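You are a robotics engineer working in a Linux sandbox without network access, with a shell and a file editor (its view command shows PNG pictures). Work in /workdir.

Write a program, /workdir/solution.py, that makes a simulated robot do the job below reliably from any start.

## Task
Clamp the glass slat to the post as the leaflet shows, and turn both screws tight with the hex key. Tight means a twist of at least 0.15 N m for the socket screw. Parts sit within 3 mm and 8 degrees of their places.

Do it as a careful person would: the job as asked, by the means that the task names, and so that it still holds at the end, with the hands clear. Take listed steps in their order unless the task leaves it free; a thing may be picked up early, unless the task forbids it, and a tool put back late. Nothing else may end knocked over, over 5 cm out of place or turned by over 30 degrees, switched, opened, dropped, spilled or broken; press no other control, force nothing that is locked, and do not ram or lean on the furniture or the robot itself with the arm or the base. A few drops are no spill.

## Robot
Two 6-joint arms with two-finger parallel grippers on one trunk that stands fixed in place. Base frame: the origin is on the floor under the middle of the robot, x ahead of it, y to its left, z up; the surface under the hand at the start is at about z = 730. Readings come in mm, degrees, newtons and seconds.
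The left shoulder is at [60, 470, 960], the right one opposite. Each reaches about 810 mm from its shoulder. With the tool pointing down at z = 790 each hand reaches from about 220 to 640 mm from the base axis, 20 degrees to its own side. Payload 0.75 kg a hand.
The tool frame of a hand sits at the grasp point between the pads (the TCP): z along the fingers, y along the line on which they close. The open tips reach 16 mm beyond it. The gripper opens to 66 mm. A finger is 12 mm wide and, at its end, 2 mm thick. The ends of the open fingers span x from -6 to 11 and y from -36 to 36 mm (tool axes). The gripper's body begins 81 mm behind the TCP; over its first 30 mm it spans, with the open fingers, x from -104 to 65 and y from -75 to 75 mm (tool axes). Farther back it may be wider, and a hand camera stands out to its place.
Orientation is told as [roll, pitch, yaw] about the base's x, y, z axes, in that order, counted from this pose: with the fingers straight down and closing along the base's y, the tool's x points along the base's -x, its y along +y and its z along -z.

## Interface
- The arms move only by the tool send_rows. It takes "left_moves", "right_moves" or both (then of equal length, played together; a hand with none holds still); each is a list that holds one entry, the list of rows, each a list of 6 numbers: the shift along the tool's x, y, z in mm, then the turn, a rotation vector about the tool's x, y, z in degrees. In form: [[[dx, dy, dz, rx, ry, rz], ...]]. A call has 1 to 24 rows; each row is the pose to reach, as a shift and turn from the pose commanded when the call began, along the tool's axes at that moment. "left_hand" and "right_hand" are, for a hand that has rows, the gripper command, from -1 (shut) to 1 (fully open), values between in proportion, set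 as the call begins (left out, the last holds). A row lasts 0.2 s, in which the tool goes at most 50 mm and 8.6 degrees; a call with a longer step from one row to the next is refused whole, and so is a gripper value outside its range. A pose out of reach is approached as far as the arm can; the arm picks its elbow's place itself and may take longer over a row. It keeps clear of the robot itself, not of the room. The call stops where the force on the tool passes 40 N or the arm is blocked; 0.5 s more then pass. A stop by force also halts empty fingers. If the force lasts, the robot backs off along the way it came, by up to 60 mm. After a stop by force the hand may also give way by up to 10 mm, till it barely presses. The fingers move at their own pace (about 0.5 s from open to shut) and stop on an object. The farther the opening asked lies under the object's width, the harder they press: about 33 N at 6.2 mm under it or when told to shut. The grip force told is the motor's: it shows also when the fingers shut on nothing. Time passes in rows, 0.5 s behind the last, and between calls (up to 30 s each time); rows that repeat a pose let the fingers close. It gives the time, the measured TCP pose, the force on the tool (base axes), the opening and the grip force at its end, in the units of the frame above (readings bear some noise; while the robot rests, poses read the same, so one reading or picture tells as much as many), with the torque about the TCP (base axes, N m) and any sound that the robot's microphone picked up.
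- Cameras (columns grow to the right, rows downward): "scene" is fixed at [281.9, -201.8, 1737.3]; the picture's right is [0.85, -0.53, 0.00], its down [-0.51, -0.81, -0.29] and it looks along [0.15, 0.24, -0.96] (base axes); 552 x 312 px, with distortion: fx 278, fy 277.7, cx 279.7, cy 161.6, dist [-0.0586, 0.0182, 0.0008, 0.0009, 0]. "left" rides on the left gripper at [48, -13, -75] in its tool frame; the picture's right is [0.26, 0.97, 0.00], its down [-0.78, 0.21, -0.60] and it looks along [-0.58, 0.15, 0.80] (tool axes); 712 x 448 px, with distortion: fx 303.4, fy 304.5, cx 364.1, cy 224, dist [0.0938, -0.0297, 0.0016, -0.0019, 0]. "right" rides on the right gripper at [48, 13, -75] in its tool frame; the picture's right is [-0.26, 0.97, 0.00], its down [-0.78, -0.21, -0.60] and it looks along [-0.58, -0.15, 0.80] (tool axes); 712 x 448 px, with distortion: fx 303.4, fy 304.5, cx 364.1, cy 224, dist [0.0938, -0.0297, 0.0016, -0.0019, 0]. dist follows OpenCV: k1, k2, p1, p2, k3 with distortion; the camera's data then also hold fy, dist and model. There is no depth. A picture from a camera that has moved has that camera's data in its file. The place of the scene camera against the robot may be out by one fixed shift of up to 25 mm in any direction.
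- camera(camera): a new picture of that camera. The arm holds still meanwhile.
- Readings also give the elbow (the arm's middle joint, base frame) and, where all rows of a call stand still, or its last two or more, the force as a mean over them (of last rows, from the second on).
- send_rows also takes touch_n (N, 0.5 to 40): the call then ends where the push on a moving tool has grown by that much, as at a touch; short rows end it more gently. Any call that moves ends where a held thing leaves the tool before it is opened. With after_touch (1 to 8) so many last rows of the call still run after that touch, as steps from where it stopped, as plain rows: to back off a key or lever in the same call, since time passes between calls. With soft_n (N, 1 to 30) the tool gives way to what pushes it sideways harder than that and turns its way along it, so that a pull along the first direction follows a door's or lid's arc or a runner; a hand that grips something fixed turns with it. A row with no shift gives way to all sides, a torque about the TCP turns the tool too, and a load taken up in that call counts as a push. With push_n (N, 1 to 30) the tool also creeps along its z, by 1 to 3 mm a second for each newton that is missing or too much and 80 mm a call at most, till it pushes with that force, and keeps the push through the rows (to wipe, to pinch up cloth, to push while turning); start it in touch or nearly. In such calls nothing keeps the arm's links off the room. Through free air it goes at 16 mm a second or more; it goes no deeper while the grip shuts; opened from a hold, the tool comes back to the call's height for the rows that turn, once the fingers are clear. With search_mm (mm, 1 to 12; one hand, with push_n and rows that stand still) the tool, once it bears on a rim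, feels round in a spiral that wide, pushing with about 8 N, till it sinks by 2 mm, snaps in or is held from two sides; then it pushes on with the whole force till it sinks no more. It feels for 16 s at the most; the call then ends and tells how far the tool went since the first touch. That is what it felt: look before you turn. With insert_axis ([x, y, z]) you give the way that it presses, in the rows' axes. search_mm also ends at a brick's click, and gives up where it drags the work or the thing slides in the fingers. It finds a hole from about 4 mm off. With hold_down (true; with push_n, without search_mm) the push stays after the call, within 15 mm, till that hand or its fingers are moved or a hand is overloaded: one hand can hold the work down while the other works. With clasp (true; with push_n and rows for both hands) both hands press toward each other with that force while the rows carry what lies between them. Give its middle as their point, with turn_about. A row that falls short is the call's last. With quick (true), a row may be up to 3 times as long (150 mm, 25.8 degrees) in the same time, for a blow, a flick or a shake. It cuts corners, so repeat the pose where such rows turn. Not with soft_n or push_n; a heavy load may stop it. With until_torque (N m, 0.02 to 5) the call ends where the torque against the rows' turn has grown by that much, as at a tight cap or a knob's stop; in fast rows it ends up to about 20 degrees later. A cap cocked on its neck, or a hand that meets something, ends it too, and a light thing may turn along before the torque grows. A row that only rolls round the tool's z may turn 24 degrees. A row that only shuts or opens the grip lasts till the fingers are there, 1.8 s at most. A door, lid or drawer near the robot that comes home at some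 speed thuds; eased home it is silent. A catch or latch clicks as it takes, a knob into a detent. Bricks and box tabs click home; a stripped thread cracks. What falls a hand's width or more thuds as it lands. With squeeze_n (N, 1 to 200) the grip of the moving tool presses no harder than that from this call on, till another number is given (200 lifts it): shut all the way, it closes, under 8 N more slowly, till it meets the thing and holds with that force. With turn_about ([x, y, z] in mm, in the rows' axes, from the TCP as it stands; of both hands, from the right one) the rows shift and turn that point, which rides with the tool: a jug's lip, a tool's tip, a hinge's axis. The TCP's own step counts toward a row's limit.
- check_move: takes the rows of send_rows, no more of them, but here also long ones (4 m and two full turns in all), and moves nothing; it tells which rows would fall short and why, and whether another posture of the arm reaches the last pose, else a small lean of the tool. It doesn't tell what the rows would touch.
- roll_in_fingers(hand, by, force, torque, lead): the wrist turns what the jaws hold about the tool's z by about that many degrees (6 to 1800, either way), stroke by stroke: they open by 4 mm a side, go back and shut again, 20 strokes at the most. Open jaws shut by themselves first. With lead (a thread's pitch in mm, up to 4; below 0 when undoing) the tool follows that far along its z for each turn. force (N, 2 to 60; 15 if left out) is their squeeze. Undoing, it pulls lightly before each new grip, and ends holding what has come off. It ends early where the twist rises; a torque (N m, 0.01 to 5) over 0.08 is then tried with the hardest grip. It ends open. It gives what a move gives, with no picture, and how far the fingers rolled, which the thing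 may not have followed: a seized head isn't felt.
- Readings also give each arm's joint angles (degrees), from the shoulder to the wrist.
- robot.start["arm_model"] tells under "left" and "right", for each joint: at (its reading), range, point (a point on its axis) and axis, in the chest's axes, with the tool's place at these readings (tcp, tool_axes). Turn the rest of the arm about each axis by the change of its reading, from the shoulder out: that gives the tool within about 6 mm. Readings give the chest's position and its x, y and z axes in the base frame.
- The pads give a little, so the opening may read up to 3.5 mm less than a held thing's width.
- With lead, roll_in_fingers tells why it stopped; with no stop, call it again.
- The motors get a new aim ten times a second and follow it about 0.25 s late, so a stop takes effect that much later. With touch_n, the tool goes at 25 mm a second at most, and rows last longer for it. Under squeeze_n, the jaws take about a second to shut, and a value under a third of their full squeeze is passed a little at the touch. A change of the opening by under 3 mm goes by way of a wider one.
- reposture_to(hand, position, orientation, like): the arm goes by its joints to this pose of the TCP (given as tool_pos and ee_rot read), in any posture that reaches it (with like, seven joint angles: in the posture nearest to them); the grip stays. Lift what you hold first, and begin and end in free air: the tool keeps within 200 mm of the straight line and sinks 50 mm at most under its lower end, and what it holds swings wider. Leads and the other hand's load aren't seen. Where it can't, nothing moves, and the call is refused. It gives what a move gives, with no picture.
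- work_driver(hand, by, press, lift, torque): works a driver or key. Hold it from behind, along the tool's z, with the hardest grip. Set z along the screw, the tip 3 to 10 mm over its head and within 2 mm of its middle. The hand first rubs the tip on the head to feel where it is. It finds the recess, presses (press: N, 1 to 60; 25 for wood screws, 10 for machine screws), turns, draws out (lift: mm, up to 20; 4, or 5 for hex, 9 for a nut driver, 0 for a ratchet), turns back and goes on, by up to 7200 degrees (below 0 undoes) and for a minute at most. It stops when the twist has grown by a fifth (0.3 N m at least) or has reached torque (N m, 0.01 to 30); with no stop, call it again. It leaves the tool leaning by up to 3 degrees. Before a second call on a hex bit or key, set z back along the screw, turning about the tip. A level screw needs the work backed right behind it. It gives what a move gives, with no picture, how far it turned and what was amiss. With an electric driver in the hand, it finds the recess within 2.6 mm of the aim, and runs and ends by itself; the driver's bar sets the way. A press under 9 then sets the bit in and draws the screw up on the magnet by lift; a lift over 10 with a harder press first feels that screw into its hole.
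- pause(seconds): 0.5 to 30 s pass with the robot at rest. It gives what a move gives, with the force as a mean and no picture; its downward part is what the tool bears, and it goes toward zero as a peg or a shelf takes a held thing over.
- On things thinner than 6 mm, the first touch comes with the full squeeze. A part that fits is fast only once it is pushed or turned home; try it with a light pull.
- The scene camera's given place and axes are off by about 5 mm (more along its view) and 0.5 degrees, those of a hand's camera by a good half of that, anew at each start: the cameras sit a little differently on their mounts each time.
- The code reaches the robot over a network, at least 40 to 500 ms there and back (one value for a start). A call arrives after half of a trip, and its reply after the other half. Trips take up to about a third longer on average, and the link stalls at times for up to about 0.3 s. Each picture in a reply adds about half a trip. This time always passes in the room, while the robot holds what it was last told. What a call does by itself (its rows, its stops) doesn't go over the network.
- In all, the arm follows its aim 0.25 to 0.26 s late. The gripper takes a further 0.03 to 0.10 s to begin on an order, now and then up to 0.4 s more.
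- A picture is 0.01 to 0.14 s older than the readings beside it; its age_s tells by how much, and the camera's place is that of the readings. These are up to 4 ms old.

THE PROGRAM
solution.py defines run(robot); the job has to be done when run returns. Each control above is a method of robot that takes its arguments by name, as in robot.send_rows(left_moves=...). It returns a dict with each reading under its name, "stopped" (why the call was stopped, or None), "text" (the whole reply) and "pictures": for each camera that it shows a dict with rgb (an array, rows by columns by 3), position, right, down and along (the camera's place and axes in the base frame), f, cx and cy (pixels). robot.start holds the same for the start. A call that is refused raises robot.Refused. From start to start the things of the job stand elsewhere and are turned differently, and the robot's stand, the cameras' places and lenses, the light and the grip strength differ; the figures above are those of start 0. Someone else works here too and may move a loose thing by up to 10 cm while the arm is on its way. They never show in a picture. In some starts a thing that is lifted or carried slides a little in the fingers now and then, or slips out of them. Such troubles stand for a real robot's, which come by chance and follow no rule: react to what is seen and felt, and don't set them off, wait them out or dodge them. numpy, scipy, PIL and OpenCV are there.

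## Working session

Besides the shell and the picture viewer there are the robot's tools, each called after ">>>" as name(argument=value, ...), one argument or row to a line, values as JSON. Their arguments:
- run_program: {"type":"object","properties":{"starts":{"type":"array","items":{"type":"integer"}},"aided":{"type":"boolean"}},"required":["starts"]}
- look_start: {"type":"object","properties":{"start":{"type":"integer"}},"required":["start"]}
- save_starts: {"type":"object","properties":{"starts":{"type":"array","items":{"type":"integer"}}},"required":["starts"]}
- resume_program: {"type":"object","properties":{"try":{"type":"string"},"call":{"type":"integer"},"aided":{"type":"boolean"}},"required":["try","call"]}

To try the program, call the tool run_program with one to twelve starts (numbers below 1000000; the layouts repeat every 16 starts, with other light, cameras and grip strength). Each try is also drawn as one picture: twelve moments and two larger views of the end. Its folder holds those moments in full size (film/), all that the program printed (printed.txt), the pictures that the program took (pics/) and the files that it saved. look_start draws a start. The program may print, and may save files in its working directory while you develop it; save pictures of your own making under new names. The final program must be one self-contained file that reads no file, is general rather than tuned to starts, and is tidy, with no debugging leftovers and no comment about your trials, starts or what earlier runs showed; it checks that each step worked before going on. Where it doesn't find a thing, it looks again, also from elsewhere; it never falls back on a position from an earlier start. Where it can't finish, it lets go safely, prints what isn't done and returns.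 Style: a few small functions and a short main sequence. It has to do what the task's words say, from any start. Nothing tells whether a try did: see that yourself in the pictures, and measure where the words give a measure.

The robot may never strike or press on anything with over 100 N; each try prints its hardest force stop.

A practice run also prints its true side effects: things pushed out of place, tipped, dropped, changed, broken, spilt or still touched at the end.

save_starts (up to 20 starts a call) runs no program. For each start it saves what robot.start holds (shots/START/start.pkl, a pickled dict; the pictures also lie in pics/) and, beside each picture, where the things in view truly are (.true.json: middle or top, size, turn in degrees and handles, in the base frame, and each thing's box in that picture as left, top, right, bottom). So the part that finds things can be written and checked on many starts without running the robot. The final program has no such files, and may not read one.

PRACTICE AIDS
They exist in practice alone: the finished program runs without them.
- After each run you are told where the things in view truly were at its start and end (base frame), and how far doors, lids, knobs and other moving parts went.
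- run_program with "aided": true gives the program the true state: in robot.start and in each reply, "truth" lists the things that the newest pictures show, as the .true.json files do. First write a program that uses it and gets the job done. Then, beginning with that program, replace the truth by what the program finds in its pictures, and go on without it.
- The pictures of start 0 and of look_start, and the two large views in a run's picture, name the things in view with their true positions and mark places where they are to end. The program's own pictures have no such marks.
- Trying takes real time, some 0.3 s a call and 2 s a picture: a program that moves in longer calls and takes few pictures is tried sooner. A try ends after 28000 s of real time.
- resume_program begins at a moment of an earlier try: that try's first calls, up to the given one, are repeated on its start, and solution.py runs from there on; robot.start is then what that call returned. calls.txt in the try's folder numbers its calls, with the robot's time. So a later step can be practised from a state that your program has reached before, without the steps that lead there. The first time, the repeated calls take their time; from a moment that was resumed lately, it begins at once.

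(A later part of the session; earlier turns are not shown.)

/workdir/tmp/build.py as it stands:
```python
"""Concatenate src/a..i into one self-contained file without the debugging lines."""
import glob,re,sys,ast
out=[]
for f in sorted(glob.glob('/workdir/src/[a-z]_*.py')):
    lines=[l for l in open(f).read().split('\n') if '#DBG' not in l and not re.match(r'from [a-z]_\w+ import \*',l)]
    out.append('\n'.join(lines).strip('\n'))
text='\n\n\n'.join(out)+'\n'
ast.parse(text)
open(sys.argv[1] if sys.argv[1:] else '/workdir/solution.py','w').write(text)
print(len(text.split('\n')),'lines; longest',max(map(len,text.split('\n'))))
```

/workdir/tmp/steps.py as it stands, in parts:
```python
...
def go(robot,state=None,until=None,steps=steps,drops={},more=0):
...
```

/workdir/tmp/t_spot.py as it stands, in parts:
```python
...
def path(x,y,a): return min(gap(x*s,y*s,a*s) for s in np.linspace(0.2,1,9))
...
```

```bash
cd /workdir; cat tmp/steps.py; wc -l src/*.py; cat solution.py
```

```text
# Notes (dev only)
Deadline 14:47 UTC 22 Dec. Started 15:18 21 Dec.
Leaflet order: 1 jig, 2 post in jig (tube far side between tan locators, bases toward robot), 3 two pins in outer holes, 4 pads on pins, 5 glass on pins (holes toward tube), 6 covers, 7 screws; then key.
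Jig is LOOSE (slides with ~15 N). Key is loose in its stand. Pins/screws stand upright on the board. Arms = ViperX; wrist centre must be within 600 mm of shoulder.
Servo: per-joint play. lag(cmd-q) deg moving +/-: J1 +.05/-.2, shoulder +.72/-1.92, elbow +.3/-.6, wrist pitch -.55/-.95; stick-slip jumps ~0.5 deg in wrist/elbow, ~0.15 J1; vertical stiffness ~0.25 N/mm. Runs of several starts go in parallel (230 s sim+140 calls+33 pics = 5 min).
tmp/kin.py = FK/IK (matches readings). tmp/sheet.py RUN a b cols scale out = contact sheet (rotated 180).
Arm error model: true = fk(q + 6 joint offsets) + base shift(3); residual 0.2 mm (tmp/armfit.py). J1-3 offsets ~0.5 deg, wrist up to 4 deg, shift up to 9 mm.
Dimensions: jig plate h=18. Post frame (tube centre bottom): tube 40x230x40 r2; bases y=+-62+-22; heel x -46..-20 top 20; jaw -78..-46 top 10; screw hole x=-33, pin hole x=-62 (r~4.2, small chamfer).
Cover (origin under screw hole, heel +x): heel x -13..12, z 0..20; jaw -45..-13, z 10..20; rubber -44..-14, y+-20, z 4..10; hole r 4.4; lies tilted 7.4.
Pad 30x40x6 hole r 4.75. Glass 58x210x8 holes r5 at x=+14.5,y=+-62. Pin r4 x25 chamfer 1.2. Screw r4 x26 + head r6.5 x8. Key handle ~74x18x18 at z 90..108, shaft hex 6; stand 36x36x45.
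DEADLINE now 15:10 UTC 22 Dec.
Lag model (deg): -a*lever/100 + (b + c*lever/100)*sign; a=[0,.3,.13,.68,.27,0] b=[.18,.11,.53,.16,.3,.24] c=[0,.22,0..]. Landing scatter 0.5 mm (vertical moves) to 1.3 mm. Force reading = contact + sign-of-motion friction (radial +-8 N), z is clean.
import sys,time,glob,traceback; sys.path[:0]=['/workdir/tmp','/workdir/src']
from i_job import *
from logrobot import Log
NAMES='found stow1 stow2 slid post pin1 pins pad1 pads glass cover1 covers screw1 screws tight home'.split()
def refresh(b):
    """give a pickled bench the current definitions of its things"""
    import f_things
    keep=f_things.Arm
    arms=iter(b.arms); f_things.Arm=lambda *a:next(arms)
    new=Bench(b.robot); f_things.Arm=keep
    olds=b.things
    news=[t for t in new.things if len(olds)==len(new.things) or t is not new.rests]; new.rests.place=b.board
    for old,t in zip(olds,news): t.place=old.place; t.origin=getattr(old,'origin',None)
    new.gauge=getattr(b,'gauge',None); new.key_turn=getattr(b,'key_turn',0)
    new.board=b.board; new.home=b.home
    for k,v in b.__dict__.items(): new.__dict__.setdefault(k,v)
    b.__dict__=new.__dict__
    for a in b.arms:
        if not hasattr(a,'cargo'): a.cargo,a.held,a.span=None,None,0; a.load=a.load*Z
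        if a.cargo: a.cargo=news[olds.index(a.cargo)]
def inject(drops):
    """practice only: open the hand on the way, to try the recovery"""
    import g_handle,i_job,os
    start=int(os.getcwd().split('start')[-1].split('_')[0]) if 'start' in os.getcwd() else 0
    todo=list(drops.get(start,())); rng=np.random.default_rng(start); orig=g_handle.present
    def present(bench,arm,base,where,*a):
        if arm.cargo.name in todo and arm is bench.left:
            todo.remove(arm.cargo.name); goal=base.place@flat(0,0,45)@where@inv(arm.held); mid=arm.tool
            mid[:2,3]+=rng.uniform(.1,1)*(goal-mid)[:2,3]; mid[2,3]=max(mid[2,3],min(goal[2,3],mid[2,3]+70))
            bench.hop(arm,mid); arm.grip(min(66,arm.width+14)); arm.grip(0); raise Mishap('test drop of '+arm.cargo.name)
        return orig(bench,arm,base,where,*a)
    g_handle.present=i_job.present=present
def crash(): dbg('CRASH',' '.join(l.strip().split('/')[-1].replace('", line','') for l in traceback.format_exc().split('\n') if 'File' in l)[-250:],traceback.format_exc().split('\n')[-2])
def go(robot,state=None,until=None,steps=steps,drops={},more=0):
    try:
        inject(drops)
        if state:
            path=glob.glob('/workdir/runs/'+state+'.pkl')[0]; n,done=path[:-4].split('_')[-2:]
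            robot=Log(robot,int(n)); b=robot.load(path); refresh(b); first=NAMES.index(done)+1
        else: robot=Log(robot); b=Bench(robot); first=0
        for name,(what,f,*args) in list(zip(NAMES,steps(b)))[first:]:
            try: f(b,*args)
            except Exception:
                if more==0 or name in('found','slid','post') or robot.calls>850: raise
                more-=1; crash(); empty_hands(b)
            mark(name,b)
            if name==until or robot.calls>1100: break
    except Exception: crash()
    dbg('cpu',time.process_time())
   65 src/a_geometry.py
  293 src/b_vision.py
  101 src/c_shapes.py
  212 src/d_arm.py
   15 src/devtools.py
  101 src/e_bench.py
  291 src/f_things.py
  347 src/g_handle.py
  133 src/h_board.py
  242 src/i_job.py
 1800 total
import sys; sys.path[:0]=['/workdir/tmp','/workdir/src']
from exp_key import *
def run(robot): go_key(robot)
```

```bash
cd /workdir; sed -i 's/robot.calls>1100/robot.calls>1250/; s/robot.calls>850/robot.calls>950/' tmp/steps.py
cat > solution.py <<'E'
import sys; sys.path[:0]=['/workdir/tmp','/workdir/src']
from steps import *
def run(robot): go(robot, more=2)
E
python3 -c "import solution"; python3 tmp/build.py tmp/built.py; python3 -c "
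import sys; sys.path.insert(0,'tmp'); import built; print(built.run)"; wc tmp/built.py; cat src/i_job.py
```

```text
1755 lines; longest 146
<function run at 0x7fc245d25c60>
 1754 11784 89778 tmp/built.py
from h_board import *

# ---------------------------------------------------------------- the steps of the leaflet

STROKE = 152                                                # degrees either way that the last joint is turned
TIGHT = 0.3                                                 # N m as read: well over what the task asks


def survey(bench):
    """Gauge the arms by the jig, and find all the things, the tall ones first."""
    bench.gauge = calibrate(bench.robot, bench.arms)
    bench.home = bench.board = bench.jig.place = bench.gauge.jigs[0]
    for fitting in (bench.rests, *bench.ridges):
        fitting.place = bench.board @ flat(*fitting.haunts[0], 0)
    for thing in (bench.stand, bench.key, bench.rack, bench.post, *bench.pins, *bench.screws, bench.glass, *bench.pads):
        if not bench.spot(thing):
            bench.find(thing)
    for cover in bench.covers:                              # one that hangs over the edge is found once the board is gone
        bench.spot(cover)
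    bench.key_turn = yaw_of(inv(bench.board) @ bench.key.place)


def sits_at(thing, goal):
    """Whether the thing is at goal, or at a pose that is the same for it."""
    misses = [carry(T, thing.shape.skin) - carry(goal, thing.shape.skin) for T in thing.turned(thing.place)]
    return any(np.hypot(*miss[:, :2].T).max() < 6 and abs(miss[:, 2].mean()) < 2.5 for miss in misses)


def screw_hole(bench, screw, height):
    """The place that high in the hole for this screw, in the post's frame."""
    return flat(-33, 62 * np.sign(carry(inv(bench.post.place), screw.place[:3, 3])[1]), height)


def find_thread(bench, arm):
    """Wiggle the held screw, and its cover with it, until its end sinks into the mouth of the thread."""
    spot = arm.held[:3, 3]
    tool = moved(arm.tool, (bench.post.place @ screw_hole(bench, arm.cargo, 20) - arm.cargo.place)[:3, 3])
    for radius in (1.6, 2.4, 3.2):
        bear_down(arm, 0.3)
        wiggle(arm, tool, spot, radius)
        dbg("  thread", arm.miss(tool, spot)[:3], arm.force)  #DBG
        if arm.miss(tool, spot)[2] > 1.5:
            return


def confirm(bench, arm, thing, base, where):
    """Look, from up to three sides, whether the thing has stayed at its place on the base."""
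    merits = []
    for number in range(3):
        view = number and bench.behold(thing.place[:3, 3], 150 + thing.shape.radius, number, [arm]) or arm.look()
        bench.refit(view, base, 1.5)
        thing.place, merit = bench.locate(view, thing, base.place @ where, 1.5)
        dbg("refit", thing.name, merit, twist(base.place @ where, thing.place)); snap(view, [(thing.shape, thing.place, bench.screens(thing))], "c")  #DBG
        merits.append(merit * sits_at(thing, base.place @ where))
        if merits[-1] > (0.4 if thing.shape is SCREW else 0.55) or sum(merits) > 1.3:
            dbg("fitted", thing.name, twist(base.place @ where, thing.place))  #DBG
            return
    raise Mishap(f"the {thing.name} is not at its place")


def fit_part(bench, thing, base, where, mouth, arm=None):
    """Take the thing and seat it on the base, in through a mouth that high."""
    arm = arm or bench.left
    if sits_at(thing, base.place @ where):
        return
    way = plan(bench, arm, thing, thing.turned(base.place @ where), *[STEEP] * thing.fallen)
    if way is None:
        relocate(bench, thing)
        raise Mishap(f"no grip serves to fit the {thing.name}")
    thing.place, grip, goal, width = way
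    where = inv(base.place) @ goal
    take(bench, arm, thing, grip, width)
    seat(bench, arm, base, where, mouth)
    if thing.shape is COVER:
        home_in(arm, base.place @ where @ inv(arm.held), 0.7, 3, arm.held[:3, 3], 4, 1)
    if base.shape is COVER:
        find_thread(bench, arm)
        base, where = bench.post, screw_hole(bench, thing, 18.7)
    let_go(bench, arm, 70 if thing is bench.key else 45)
    confirm(bench, arm, thing, base, where)


def stow(bench, screw, hole):
    """Stand the screw in the rack, where it cannot tip over when the board moves."""
    where = flat(0, hole * np.sign(bench.rack.place[1, 1]), 0)
    if not screw.fallen and plan(bench, bench.right, screw, screw.turned(bench.rack.place @ where)):
        fit_part(bench, screw, bench.rack, where, 11, bench.right)


def wound_back(bench, arm, where, held, angle):
    """The place on the post turned so that, with the held pose there, the arm's last joint is at -angle."""
    return where @ flat(0, 0, 0, angle + arm.solve(bench.post.place @ where @ inv(held))[5])


def run_down(bench, screw, stir):
    """Spin the screw most of the way down with a light grip; with stir, wiggle it first."""
    arm, spot = bench.left, TIP * (0.25, 0, 1)
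    grip = hand_at((0, 0, 0), 0, spot=spot)
    where = wound_back(bench, arm, screw_hole(bench, screw, 43), inv(grip), STROKE) @ grip
    bench.travel(arm, raised(bench.post.place @ where, 35), opening=26)
    bench.refit(arm.look(), bench.post, 1)
    tool = bench.post.place @ where
    for stroke in range(4):
        if abs(arm.miss(tool, spot)[2]) > 5:
            arm.move(raised(tool, 14), pace=8)
            home_in(arm, raised(tool, 14), 1.5, 2, spot)
            arm.move(tool, pace=3)
        home_in(arm, tool, 1, 1.3, spot, 5, 3)
        arm.grip(0, squeeze_n=5)
        if stroke == 0 and arm.width < 8:
            raise Mishap("the screw is not in its hole")
        try:
            if stir and stroke < 2:
                wiggle(arm, tool, spot, 2.5)
            arm.roll(STROKE)
            dbg("  rolled", arm.miss(tool, spot)[:3], arm.width, arm.torque)  #DBG
            arm.grip(26)
        except Mishap:                                      # the fingers have slid off the head
            arm.move(raised(arm.tool, 16), pace=4, opening=26)
        if stroke < 3:
            arm.roll(-STROKE)
    screw.place = bench.post.place @ screw_hole(bench, screw, 16.3)
    arm.move(raised(arm.tool, 40), pace=5)


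def fit_screw(bench, screw, cover, stir=False):
    if not sits_at(screw, bench.post.place @ screw_hole(bench, screw, 16.3)):
        fit_part(bench, screw, cover, pose(), 20)
    run_down(bench, screw, stir)


def turn_home(arm):
    """Turn the key on as far as the hand can, and by small steps once it bites; tell whether the screw is tight."""
    try:
        arm.roll(STROKE, 8, until_torque=0.12)
        return False
    except Mishap as stop:
        if "torque" not in str(stop):
            raise
    bear_down(arm, 0.6)
    while arm.q[5] < STROKE + 8 and arm.torque < TIGHT and arm.aim[5] - arm.q[5] < 6:
        arm.roll(arm.aim[5] + 3.5, 2)
        dbg("  t", arm.q[5], arm.aim[5] - arm.q[5], arm.torque, arm.width)  #DBG
    return arm.torque >= TIGHT


def draw_out(arm):
    """Take the twist off the key and lift it out of the screw; where it sticks, go down again and rock it."""
    inside = arm.tool[2, 3]
    for rock in (0, -3, 6, -6):
        for _ in range(6):
            if arm.torque > -0.02:
                arm.roll(min(arm.aim[5], arm.q[5] + 1) - 2, 2)
                dbg("  ease", arm.q[5], arm.torque)  #DBG
        arm.roll(arm.aim[5] + rock, 2)
        arm.move(raised(arm.tool, 16), pace=3)
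        dbg("  out", arm.tool[2, 3] - inside, arm.force)  #DBG
        if arm.force[2] > -7:
            return
        arm.move(raised(arm.tool, inside - arm.tool[2, 3]), pace=3)
    raise Mishap("the key sticks in the screw")


def turn_screw(bench, arm, screw):
    """Set the held key in the screw and turn it, stroke by stroke; tell whether it has come tight."""
    for _ in range(7):
        where = wound_back(bench, arm, screw_hole(bench, screw, 42.5), arm.held, -SIDES[-1])
        tool, spot, tight = present(bench, arm, bench.post, where, 15), arm.held[:3, 3], False
        if feel_in(arm, tool, spot, 5.5, 28) > 1.5:
            if tilt_of(arm.held) < 178.5:                   # right the hand over the screw; the key swivels in the fingers
                upright = hand_at(carry(arm.tool, TIP) - Z, yaw_of(arm.tool) + 180)
                arm.send(arm.route(upright, pace=2) * 2)
            bear_down(arm, 0.5)
            tight = turn_home(arm)
        draw_out(arm)
        if tight:
            return True
    return False


def tighten(bench, key, loose):
    """Turn the loose screws with the key, strike those off that come tight, and put it back."""
    arm = bench.left
    if key.fallen:
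        fit_part(bench, key, bench.stand, pose(), 45)
    if not loose and sits_at(key, flat(*bench.stand.place[:3, 3], yaw_of(bench.board) + bench.key_turn)):
        return
    way = plan(bench, arm, key, [bench.screws[0].place @ flat(0, 0, 34, yaw) for yaw in range(0, 360, 15)], [0])
    if way is None:
        raise Trouble("no grip serves to take the key")
    key.place, grip, _, width = way
    bench.refit(bench.behold(bench.stand.middle, 190, 1, [arm]), bench.stand, 3)
    take(bench, arm, key, grip, width, 60, 1.8)
    for screw in list(loose):
        if turn_screw(bench, arm, screw):
            loose.remove(screw)
    put_back(bench, arm)
    confirm(bench, arm, key, bench.stand, inv(bench.stand.place) @ key.origin)


def tighten_all(bench):
    """Turn both screws tight; one that will not take is started anew by hand."""
    loose = list(bench.screws)
    for attempt in range(3):
        for screw in loose * (attempt > 0):
            persist(bench, screw, fit_screw, bench.covers[bench.screws.index(screw)], True)
        persist(bench, bench.key, tighten, loose)
        if not loose:
            return
    raise Trouble("a screw does not come tight")


def steps(bench):
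    """The job as a list of (what, function, its further arguments)."""
    def fit(what, things, base, x, ys, z, mouth):
        return [(what, persist, thing, fit_part, base, flat(x, y, z), mouth) for thing, y in zip(things, ys)]

    return [("find the parts", survey),
            *[("stow a screw", persist, screw, stow, hole) for screw, hole in zip(bench.screws, HOLES)],
            ("bring the board within reach", bring_near),
            *fit("set the post in the jig", [bench.post], bench.jig, 45, [0], 18, 11),
            *fit("put in a pin", bench.pins, bench.post, -62, CLAMPS, 2.5, 7.5),
            *fit("lay a pad", bench.pads, bench.post, -62, CLAMPS, 10, 17.5),
            *fit("lay the glass", [bench.glass], bench.post, -76.5, [0], 16, 11.5),
            *fit("lay a cover", bench.covers, bench.post, -33, CLAMPS, 20, 3.5),
            *[("put in a screw", persist, screw, fit_screw, cover) for screw, cover in zip(bench.screws, bench.covers)],
            ("turn the screws tight and put the key back", tighten_all),
            ("slide the board back", slide_home)]


def run(robot):
    bench = Bench(robot)
    todo = steps(bench)
    try:
        while todo:
            _, step, *arguments = todo[0]
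            step(bench, *arguments)
            todo.pop(0)
    except (Trouble, robot.Refused) as trouble:
        print(f"Stopped: {trouble}. Not done: {'; '.join(what for what, *_ in todo)}.")
        if bench.board is not None:
            empty_hands(bench)
```

```bash
cd /workdir; cat src/g_handle.py
```

```text
from f_things import *

# ---------------------------------------------------------------- picking up and putting down

SIDES = (116, -4, -124)                                     # of the last joint, a third of a turn apart
STEEP = (33, 36, 39)                                        # leans at which to take a fallen thing, so as to stand it up


def raised(T, height):
    return moved(T, (0, 0, height))


def ease(bench, arm, tool, width, more, points):
    """A cost for this pose of the hand: infinite where it is out of reach or runs into something."""
    strain = arm.strain(tool)
    room = bench.clearance(tool, min(66, width + more), points, gap=width) if strain < 0 else -1
    cramp = np.inf if room < 0 else np.interp(room, (1, 1.5, 10), (100, 25, 0))
    return cramp + 0.5 * max(0, strain + 25) + 0.03 * abs(arm.solve(tool)[5])


def plan(bench, arm, thing, goals, leans=(0, 8, -8, 16, -16, 24, -24)):
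    """The best (pose of the thing, tool pose in its frame, the one of the goals to set it at, width of the grip), or None."""
    points, options = bench.crowd(thing), [(np.inf,)]
    for number, (grip, width) in enumerate(thing.grasps(leans)):
        if any(bench.buried(carry(thing.place @ grip, TIP + (0, side * (width / 2 + 3), 0.5)), thing) for side in (-1, 1)):
            continue
        first, last = (min(((ease(bench, arm, T @ grip, width, more, points), T) for T in places), key=lambda one: one[0])
                       for places, more in ((thing.turned(thing.place), thing.slack), (goals, 6)))
        lean = 180 - tilt_of(last[1] @ grip)
        if lean < 60:
            options.append((first[0] + last[0] + lean + width * (not thing.fallen) + number / 10, first[1], grip, last[1], width))
    return min(options, key=lambda one: one[0])[1:] or None


def home_in(arm, goal, across=1.2, along=1.5, spot=TIP, tries=5, degrees=1.5):
    """Correct until the tool's spot is that near its goal."""
    for attempt in range(tries + 3):
        miss = arm.miss(goal, spot)
        worst = max(np.hypot(*miss[:2]) / across, abs(miss[2]) / along, np.linalg.norm(miss[3:]) / degrees)
        if worst < 1 or attempt >= tries and np.hypot(*miss[:2]) < 2 * across:
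            return
        arm.shift(0.85 * arm.correction(goal, spot, np.array([across, across, along, *[degrees] * 3]) / 3), 3)


def reach_for(bench, arm, thing, grip, width):
    """Bring the open fingers down around the thing, following it by sight."""
    opening = min(66, width + thing.slack)
    tall = carry(thing.place, thing.shape.points)[:, 2].max() - carry(thing.place @ grip, TIP)[2]
    bench.travel(arm, raised(thing.place @ grip, tall + 40), opening=opening)
    for shift, height in ((3, tall + 8), (1.2, 1)):
        if not bench.refit(arm.look(), thing, shift, max(0.33, thing.sure - 0.2)):
            raise Mishap(f"the {thing.name} is not where it was")
        if height == 1:
            home_in(arm, raised(thing.place @ grip, tall + 5), min(2.5, (opening - width) / 6), 3)
        arm.move(raised(thing.place @ grip, height), pace=8 if height > 1 else 4)
    home_in(arm, thing.place @ grip, *((0.8, 1.3, TIP, 7, 0.7) if thing.shape is KEY else (1.5, 1.3)))
    if thing.fallen or thing.shape is RIDGE:                # so low that the fingertips have to be on the board
        arm.anchor()
        bear_down(arm, 0.5)
    dbg("reach", thing.name, arm.miss(thing.place @ grip))  #DBG


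def close_on(arm, thing, width):
    arm.grip(0, squeeze_n=12)
    arm.grip(0, squeeze_n=200)
    dbg("  width", arm.width, width)  #DBG
    if not width - 4.5 < arm.width < width + 2.5:
        raise Mishap(f"the {thing.name} is not in the hand")
    arm.hold(thing, thing.place)
    arm.span = arm.width


def sight_held(bench, arm, view, shift, shifts, slides=(0,), slack=0.0, pitches=(0,)):
    """Fit the held thing from starts that far along the fingers' width, slid that far out of them, and pitched so."""
    thing, across = arm.cargo, arm.tool[:3, 1]
    tips = flat(*carry(arm.tool, TIP), np.degrees(np.arctan2(-across[0], across[1])))
    free, fits, others = thing.rise > 1, [], bench.screens(thing) * (thing.period == 0)
    pitching = max(0.7, 2 * slack / (1 + free), max(pitches) / 2) * thing.rocks
    doubt = shift, 0.3, max(thing.rise, slack), 0.4 * min(1, thing.rocks), pitching, 0.6
    for slid in slides:
        guess = raised(thing.place, -slid)
        starts = [tips @ pose((x, 0, z), turn(Y, pitch)) @ inv(tips) @ guess for x in shifts
                  for z in (0, -3.5, 3.5)[:1 + 2 * free] for pitch in ((0, -6, 6) if thing.shape is COVER else pitches)]
        fits.append(view.best_fit(thing.shape, guess, swing(guess, tips, *doubt), starts, others, (12, 8, 6, 4, 3, 2, 2)[not free:]))
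    return max(fits, key=lambda fit: fit[1])


def take(bench, arm, thing, grip, width, rise=25, leeway=2.5):
    """Pick the thing up, gripping it anew where it sits farther than leeway from its place in the hand."""
    reach_for(bench, arm, thing, grip, width)
    thing.origin = thing.place
    for attempt in range(3):
        close_on(arm, thing, width)
        arm.held[1, 3] = inv(grip)[1, 3]                    # the fingers centre it, and turn a fallen one their way
        if thing.fallen:
            arm.held = moved(inv(grip), inv(grip)[:3, :3] @ (inv(arm.held)[:3, 3] - grip[:3, 3]) * (-1, 0, -1))
        thing.place, view = arm.tool @ arm.held, arm.look()
        T, merit = sight_held(bench, arm, view, 1.2, (0, -1.5, 1.5, -3, 3))
        dbg("  gripped", merit, twist(arm.held, inv(arm.tool) @ T), (inv(arm.tool) @ T - inv(grip))[:3, 3]); snap(view, [(thing.shape, T)])  #DBG
        arm.hold(thing, T)
        if attempt == 2 or thing.fallen or abs((arm.held - inv(grip))[0, 3]) < leeway:
            break
        arm.cargo = None
        arm.grip(min(66, width + 12))
        home_in(arm, thing.place @ grip, 0.6 * leeway, 1.3)
    arm.load, goal = thing.weight * Z, raised(arm.tool, rise)
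    if thing is bench.key and not thing.fallen:             # it leans in its stand, which rights it on the way out
        goal = moved(goal, (bench.stand.place - thing.place)[:3, 3] * (1, 1, 0))
    for _ in range(3):
        arm.move(goal, pace=6)
        dbg("  lift", arm.miss(goal))  #DBG
        if arm.miss(goal)[2] < 10:
            return
    raise Mishap(f"the {thing.name} does not come up")


def check_hold(bench, arm, view, shift=0.3):
    """See how the thing sits in the hand now: much as before, unless it has plainly slid or turned."""
    thing = arm.cargo
    if arm.width < arm.span - 3:
        raise Mishap(f"the {thing.name} has left the hand")
    thin, slender = thing.rise > 1, thing.period == 0
    fits = [(sight_held(bench, arm, view, shift, (0, -2, 2)[:1 + 2 * thin]), 0),
            (sight_held(bench, arm, view, shift, [0], range(0, 25, 8) if thin else range(-4, 25, 4), 2), 0.14 if slender else 0.08)]
    if slender:
        fits.append((sight_held(bench, arm, view, max(shift, 0.8), [0], pitches=(0, -8, 8, -16, 16)), 0.06))
    (T, merit), _ = max(fits, key=lambda fit: fit[0][1] - fit[1])
    dbg("hold", thing.name, fits[0][0][1], merit, arm.width, twist(arm.held, inv(arm.tool) @ T)); snap(view, [(thing.shape, T), (POST, bench.post.place, bench.screens(bench.post))][:1 + (bench.post.place is not None)], "h")  #DBG
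    if merit > 0.35:
        arm.hold(thing, T)


def sight_shaft(bench, arm):
    """The key's handle hides its shaft from the hand's camera: show it to the other hand's, from three sides."""
    key, watcher, errors = arm.cargo, arm.other, []
    show = hand_at(bench.stand.place[:3, 3] + (0, 110, 200), 0)
    bench.travel(arm, show @ flat(0, 0, 0, SIDES[0] - arm.solve(show)[5]))
    lens = watcher.mount[:3, 3] + 330 * unit(np.array([-1, 0.26 * watcher.sign, 1]))
    bench.hop(watcher, hand_at(key.middle, bearing(watcher.shoulder, key.middle), 28, lens), 66)
    for side in SIDES:
        if side != SIDES[0]:
            arm.roll(side)
        view = watcher.look()
        frame = flat(*carry(key.place, 85 * Z), bearing(view.camera[:3, 3], key.middle))
        starts = [frame @ pose((0, y, 0), turn(X, tilt)) @ inv(frame) @ key.place for y in range(-9, 10, 3) for tilt in range(-12, 13, 2)]
        T, merit = view.best_fit(SHAFT, key.place, swing(key.place, frame, 0.01, 8, 0.01, 8, 0.01, 0.01), starts, (), (3, 2, 2))
        dbg("  shaft", merit, twist(inv(frame) @ key.place, inv(frame) @ T)[[1, 3]]); snap(view, [(SHAFT, T), (SHAFT, key.place)], "s")  #DBG
        errors.append(twist(arm.held, inv(arm.tool) @ T) if merit > 0.5 else None)
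    if any(error is None for error in errors):
        return check_hold(bench, arm, arm.look(), 1.5)
    sighted = arm.tool @ moved(arm.held, 2 * np.mean(errors, 0))        # what is amiss with the watcher cancels out
    arm.hold(key, sighted)
    check_hold(bench, arm, arm.look())
    arm.hold(key, raised(sighted, key.place[2, 3] - sighted[2, 3]))
    dbg("sighted", 2 * np.mean(errors, 0), arm.held[:3, 3], 180 - tilt_of(arm.held))  #DBG


def let_go(bench, arm, rise=45):
    """Take the strain off the arm, open the fingers as far as there is room and draw them off upward."""
    points, arm.cargo, arm.load = bench.crowd(arm.cargo), None, 0 * Z
    arm.send([arm.q] * 2)
    arm.slacken()
    openings = [min(66, arm.width + more) for more in (26, 18, 12)]
    arm.grip(next((opening for opening in openings if bench.clearance(arm.tool, opening, points, gap=arm.width) > 1), min(66, arm.width + 8)))
    dbg("  open", arm.width, arm.force, arm.tool[:3, 3])  #DBG
    goal = raised(arm.tool, rise)
    arm.move(goal, pace=5)
    dbg("  off", arm.miss(goal))  #DBG


def bear_down(arm, degrees):
    """Lower the hand by the shoulder alone, which presses without sliding."""
    arm.shift(degrees * SHOULDER, 4)


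def wiggle(arm, tool, spot, radius, rock=0.0):
    """With the wrist, spiral the held spot out and in again round its goal, rocking it a little about the vertical."""
    steer = np.linalg.pinv(arm.slopes(arm.q, carry(arm.tool, spot))[[0, 1, 5], 3:])
    angles = np.arange(1, 23) * np.pi / 4
    sweep = np.c_[np.cos(angles), np.sin(angles), 0.3 * np.sin(1.6 * angles)] * abs(np.sin(angles / 5.5))[:, None] ** 0.7
    centre = arm.miss(tool, spot)[[0, 1, 5]].clip(-3, 3)
    sweep = radius * sweep + np.outer(rock * np.sin(angles * 4 / 11), Z)
    arm.send([arm.aim + np.r_[0, 0, 0, steer @ (centre + one)] for one in sweep])
    arm.heading[3:] = 0


def feel_in(arm, tool, spot, mouth, rock=0.0):
    """From just over a mouth that high above the tool's goal, press lightly and wiggle; give how deep the thing went."""
    rim, hover, enough = raised(tool, mouth), raised(tool, mouth + 2), 0.6 * min(mouth, 8)
    drift = arm.slopes(arm.q, carry(tool, spot))[:3, 1]
    hover = moved(hover, drift * (1, 1, 0) * 2 / drift[2])
    arm.move(hover, pace=3)
    home_in(arm, hover, 0.9, 1.5, spot, 3, 0.8)
    dbg("  hover", arm.miss(hover, spot))  #DBG
    bear_down(arm, 1.0 + 0.13 * arm.load[2] + 0.12 * -arm.miss(hover, spot)[2])
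    for radius in (2.2, 3.2, 4.4, 0):
        if 1.2 < arm.miss(rim, spot)[2] < enough:
            bear_down(arm, 0.35)
        dbg("  feel", radius, arm.miss(rim, spot), arm.force)  #DBG
        if arm.miss(rim, spot)[2] > enough or not radius:
            return arm.miss(rim, spot)[2]
        wiggle(arm, tool, spot, radius, rock)


def push_home(arm, tool, spot):
    """Follow the thing down to its seat; give the height that is left."""
    for _ in range(4):
        left = -arm.miss(tool, spot)[2]
        arm.send(arm.route(raised(tool, max(0, left - 8)), pace=2))
        bear_down(arm, 0.6)
        dbg("  home", arm.miss(tool, spot), arm.force)  #DBG
        if -arm.miss(tool, spot)[2] < 0.8 or left + arm.miss(tool, spot)[2] < 0.5:
            break
    return -arm.miss(tool, spot)[2]


def present(bench, arm, base, where, height, aside=0.0, doubt=0.3):
    """Bring the held thing that high over its place (where, in the base's frame), looking at both on the way;
    give the tool's pose that will set it there."""
    def tool(height):
        return base.place @ flat(aside, 0, height) @ where @ inv(arm.held)

    hidden = arm.cargo.shape is KEY and tilt_of(arm.held) > 160
    if hidden:
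        sight_shaft(bench, arm)
    bench.travel(arm, tool(height + 22))
    seen = base in (bench.jig, bench.stand)                 # what is set on these hides most of them
    for last in (False, True):
        view = arm.look()
        if not hidden:
            check_hold(bench, arm, view, doubt)
        seen |= bench.refit(view, base, 1 if last else 2)
        if not last:
            arm.move(tool(height), pace=6)
    if not seen:
        raise Mishap(f"the {base.name} is not where it was")
    return base.place @ where @ inv(arm.held)


def seat(bench, arm, base, where, mouth):
    """Bring the held thing to its place on the base, in through a mouth that high."""
    thing = arm.cargo
    for attempt in range(4):
        tool = present(bench, arm, base, where, *((24, -5) if thing.shape is COVER else (mouth + 10, 0)), 1.5 if attempt else 0.3)
        spot, leeway = arm.held[:3, 3], {PIN: 1.4, COVER: 2.2}.get(thing.shape, 3.2) + 0.4 * attempt
        if thing.shape is COVER:                            # down beside the post's tube first
            arm.move(moved(tool, base.place[:3, :3] @ (-5, 0, 10)), pace=4)
        depth = feel_in(arm, tool, spot, mouth)
        if depth > min(3.5, mouth / 2) and push_home(arm, tool, spot) < leeway:
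            return
        if thing.period == 0 and depth <= 3.5:
            arm.hold(thing, raised(thing.place, depth))
        arm.move(raised(arm.tool, mouth + 10 + arm.miss(tool)[2]), pace=4)
    raise Mishap(f"the {thing.name} does not go in")


def set_down(bench, arm, goal):
    """Stand the held thing at goal, on something flat, and let go."""
    bench.travel(arm, raised(goal @ inv(arm.held), 30))
    check_hold(bench, arm, arm.look(), 1.5)
    tool, spot = goal @ inv(arm.held), arm.held[:3, 3]
    arm.move(raised(tool, 3), pace=4)
    home_in(arm, raised(tool, 3), 2, 1.5, spot, 4)
    push_home(arm, tool, spot)
    let_go(bench, arm)


def put_back(bench, arm):
    """Return the held thing to where it was taken from, and the key to its stand."""
    thing = arm.cargo
    if thing is bench.key and tilt_of(thing.origin) < 60:
        yaw = yaw_of(thing.origin) + wrap(yaw_of(bench.board) + bench.key_turn - yaw_of(thing.origin), 180)
        thing.origin = flat(*bench.stand.place[:3, 3], yaw)
        seat(bench, arm, bench.stand, inv(bench.stand.place) @ thing.origin, 45)
        let_go(bench, arm, 70)
    else:
        set_down(bench, arm, thing.origin)


def empty_hands(bench):
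    """Put back what a hand still carries, and draw the hands off the work."""
    for arm in bench.arms:
        for attempt in range(4):
            try:
                if arm.cargo and arm.cargo.origin is not None and arm.width > arm.span - 3 and attempt < 3:
                    put_back(bench, arm)
                elif arm.cargo or carry(arm.tool, TIP)[2] < BOARD + 120:
                    let_go(bench, arm, 60)
                break
            except Mishap:
                dbg("MISHAP in recovery")  #DBG
                continue


def follow_jig(bench):
    """See whether the jig has been pushed, and with it what is on it."""
    before = bench.jig.place
    riders = [thing for thing in bench.besides() if JIG.gap(before, thing.middle[None]) < 0]
    bench.find(bench.jig)
    motion, bench.jig.place = bench.jig.place @ inv(before), before
    if np.linalg.norm(twist(before, motion @ before)) > 3:
        for thing in riders:
            thing.place = motion @ thing.place


def persist(bench, thing, step, *args):
    """Do a step with a thing; after a mishap, let go, find the thing again and start over."""
    for attempt in range(6):
        try:
            if attempt:
                follow_jig(bench)
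            if attempt or thing.place is None:
                bench.find(thing)
            return step(bench, thing, *args)
        except Mishap as mishap:
            dbg("MISHAP", mishap)  #DBG
            reason = mishap
            empty_hands(bench)
    raise Trouble(str(reason))


def free_places(bench, arm, thing, motion):
    """Poses for the thing on a free part of the board that will be handy for the left hand after the motion."""
    spots = [carry(bench.board, (x, y, 0)) for x in range(-230, 91, 20) for y in range(-370, 381, 20)]
    spots = [spot for spot in spots if 330 < np.linalg.norm((carry(motion, spot) - bench.left.shoulder)[:2]) < 550 and all(
        other.shape.gap(other.place, spot[None]) > min(60, thing.shape.radius) + 22 for other in bench.besides(thing))]
    spots.sort(key=lambda spot: np.linalg.norm(spot - thing.middle) + np.linalg.norm(spot - arm.shoulder))
    if not thing.fallen:
        return [T for spot in spots[:9:2] for T in thing.rests(spot, 30) if abs(wrap(yaw_of(T), thing.period or 360)) < 95]
    points, (grip, width) = bench.crowd(thing), thing.grasps([STEEP[1]])[0]         # a leaning hand has to take it from there
    costs = [(ease(bench, bench.left, T @ grip, width, 40, points), T) for spot in spots[:150:3] for T in thing.rests(spot, 30, True)]
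    return [T for cost, T in sorted(costs, key=lambda one: one[0])[:12] if cost < np.inf]


def relocate(bench, thing, motion=pose()):
    """Move the thing to where it is easier to take; a fallen pin is stood on top of the post if it can be."""
    for arm, stand_up in [(bench.left, True)] * (thing.fallen and thing.shape is PIN) + [(arm, False) for arm in bench.arms]:
        if stand_up:
            goals, leans = [T for y in (90, 0) for T in thing.turned(bench.post.place @ flat(0, y, 40))], STEEP
        else:
            goals, leans = free_places(bench, arm, thing, motion), range(-48, 49, 4)
        way = goals and plan(bench, arm, thing, goals, leans)
        if way:
            thing.place, grip, goal, width = way
            take(bench, arm, thing, grip, width)
            return set_down(bench, arm, goal)
    raise Trouble(f"no grip serves to move the {thing.name}")
```

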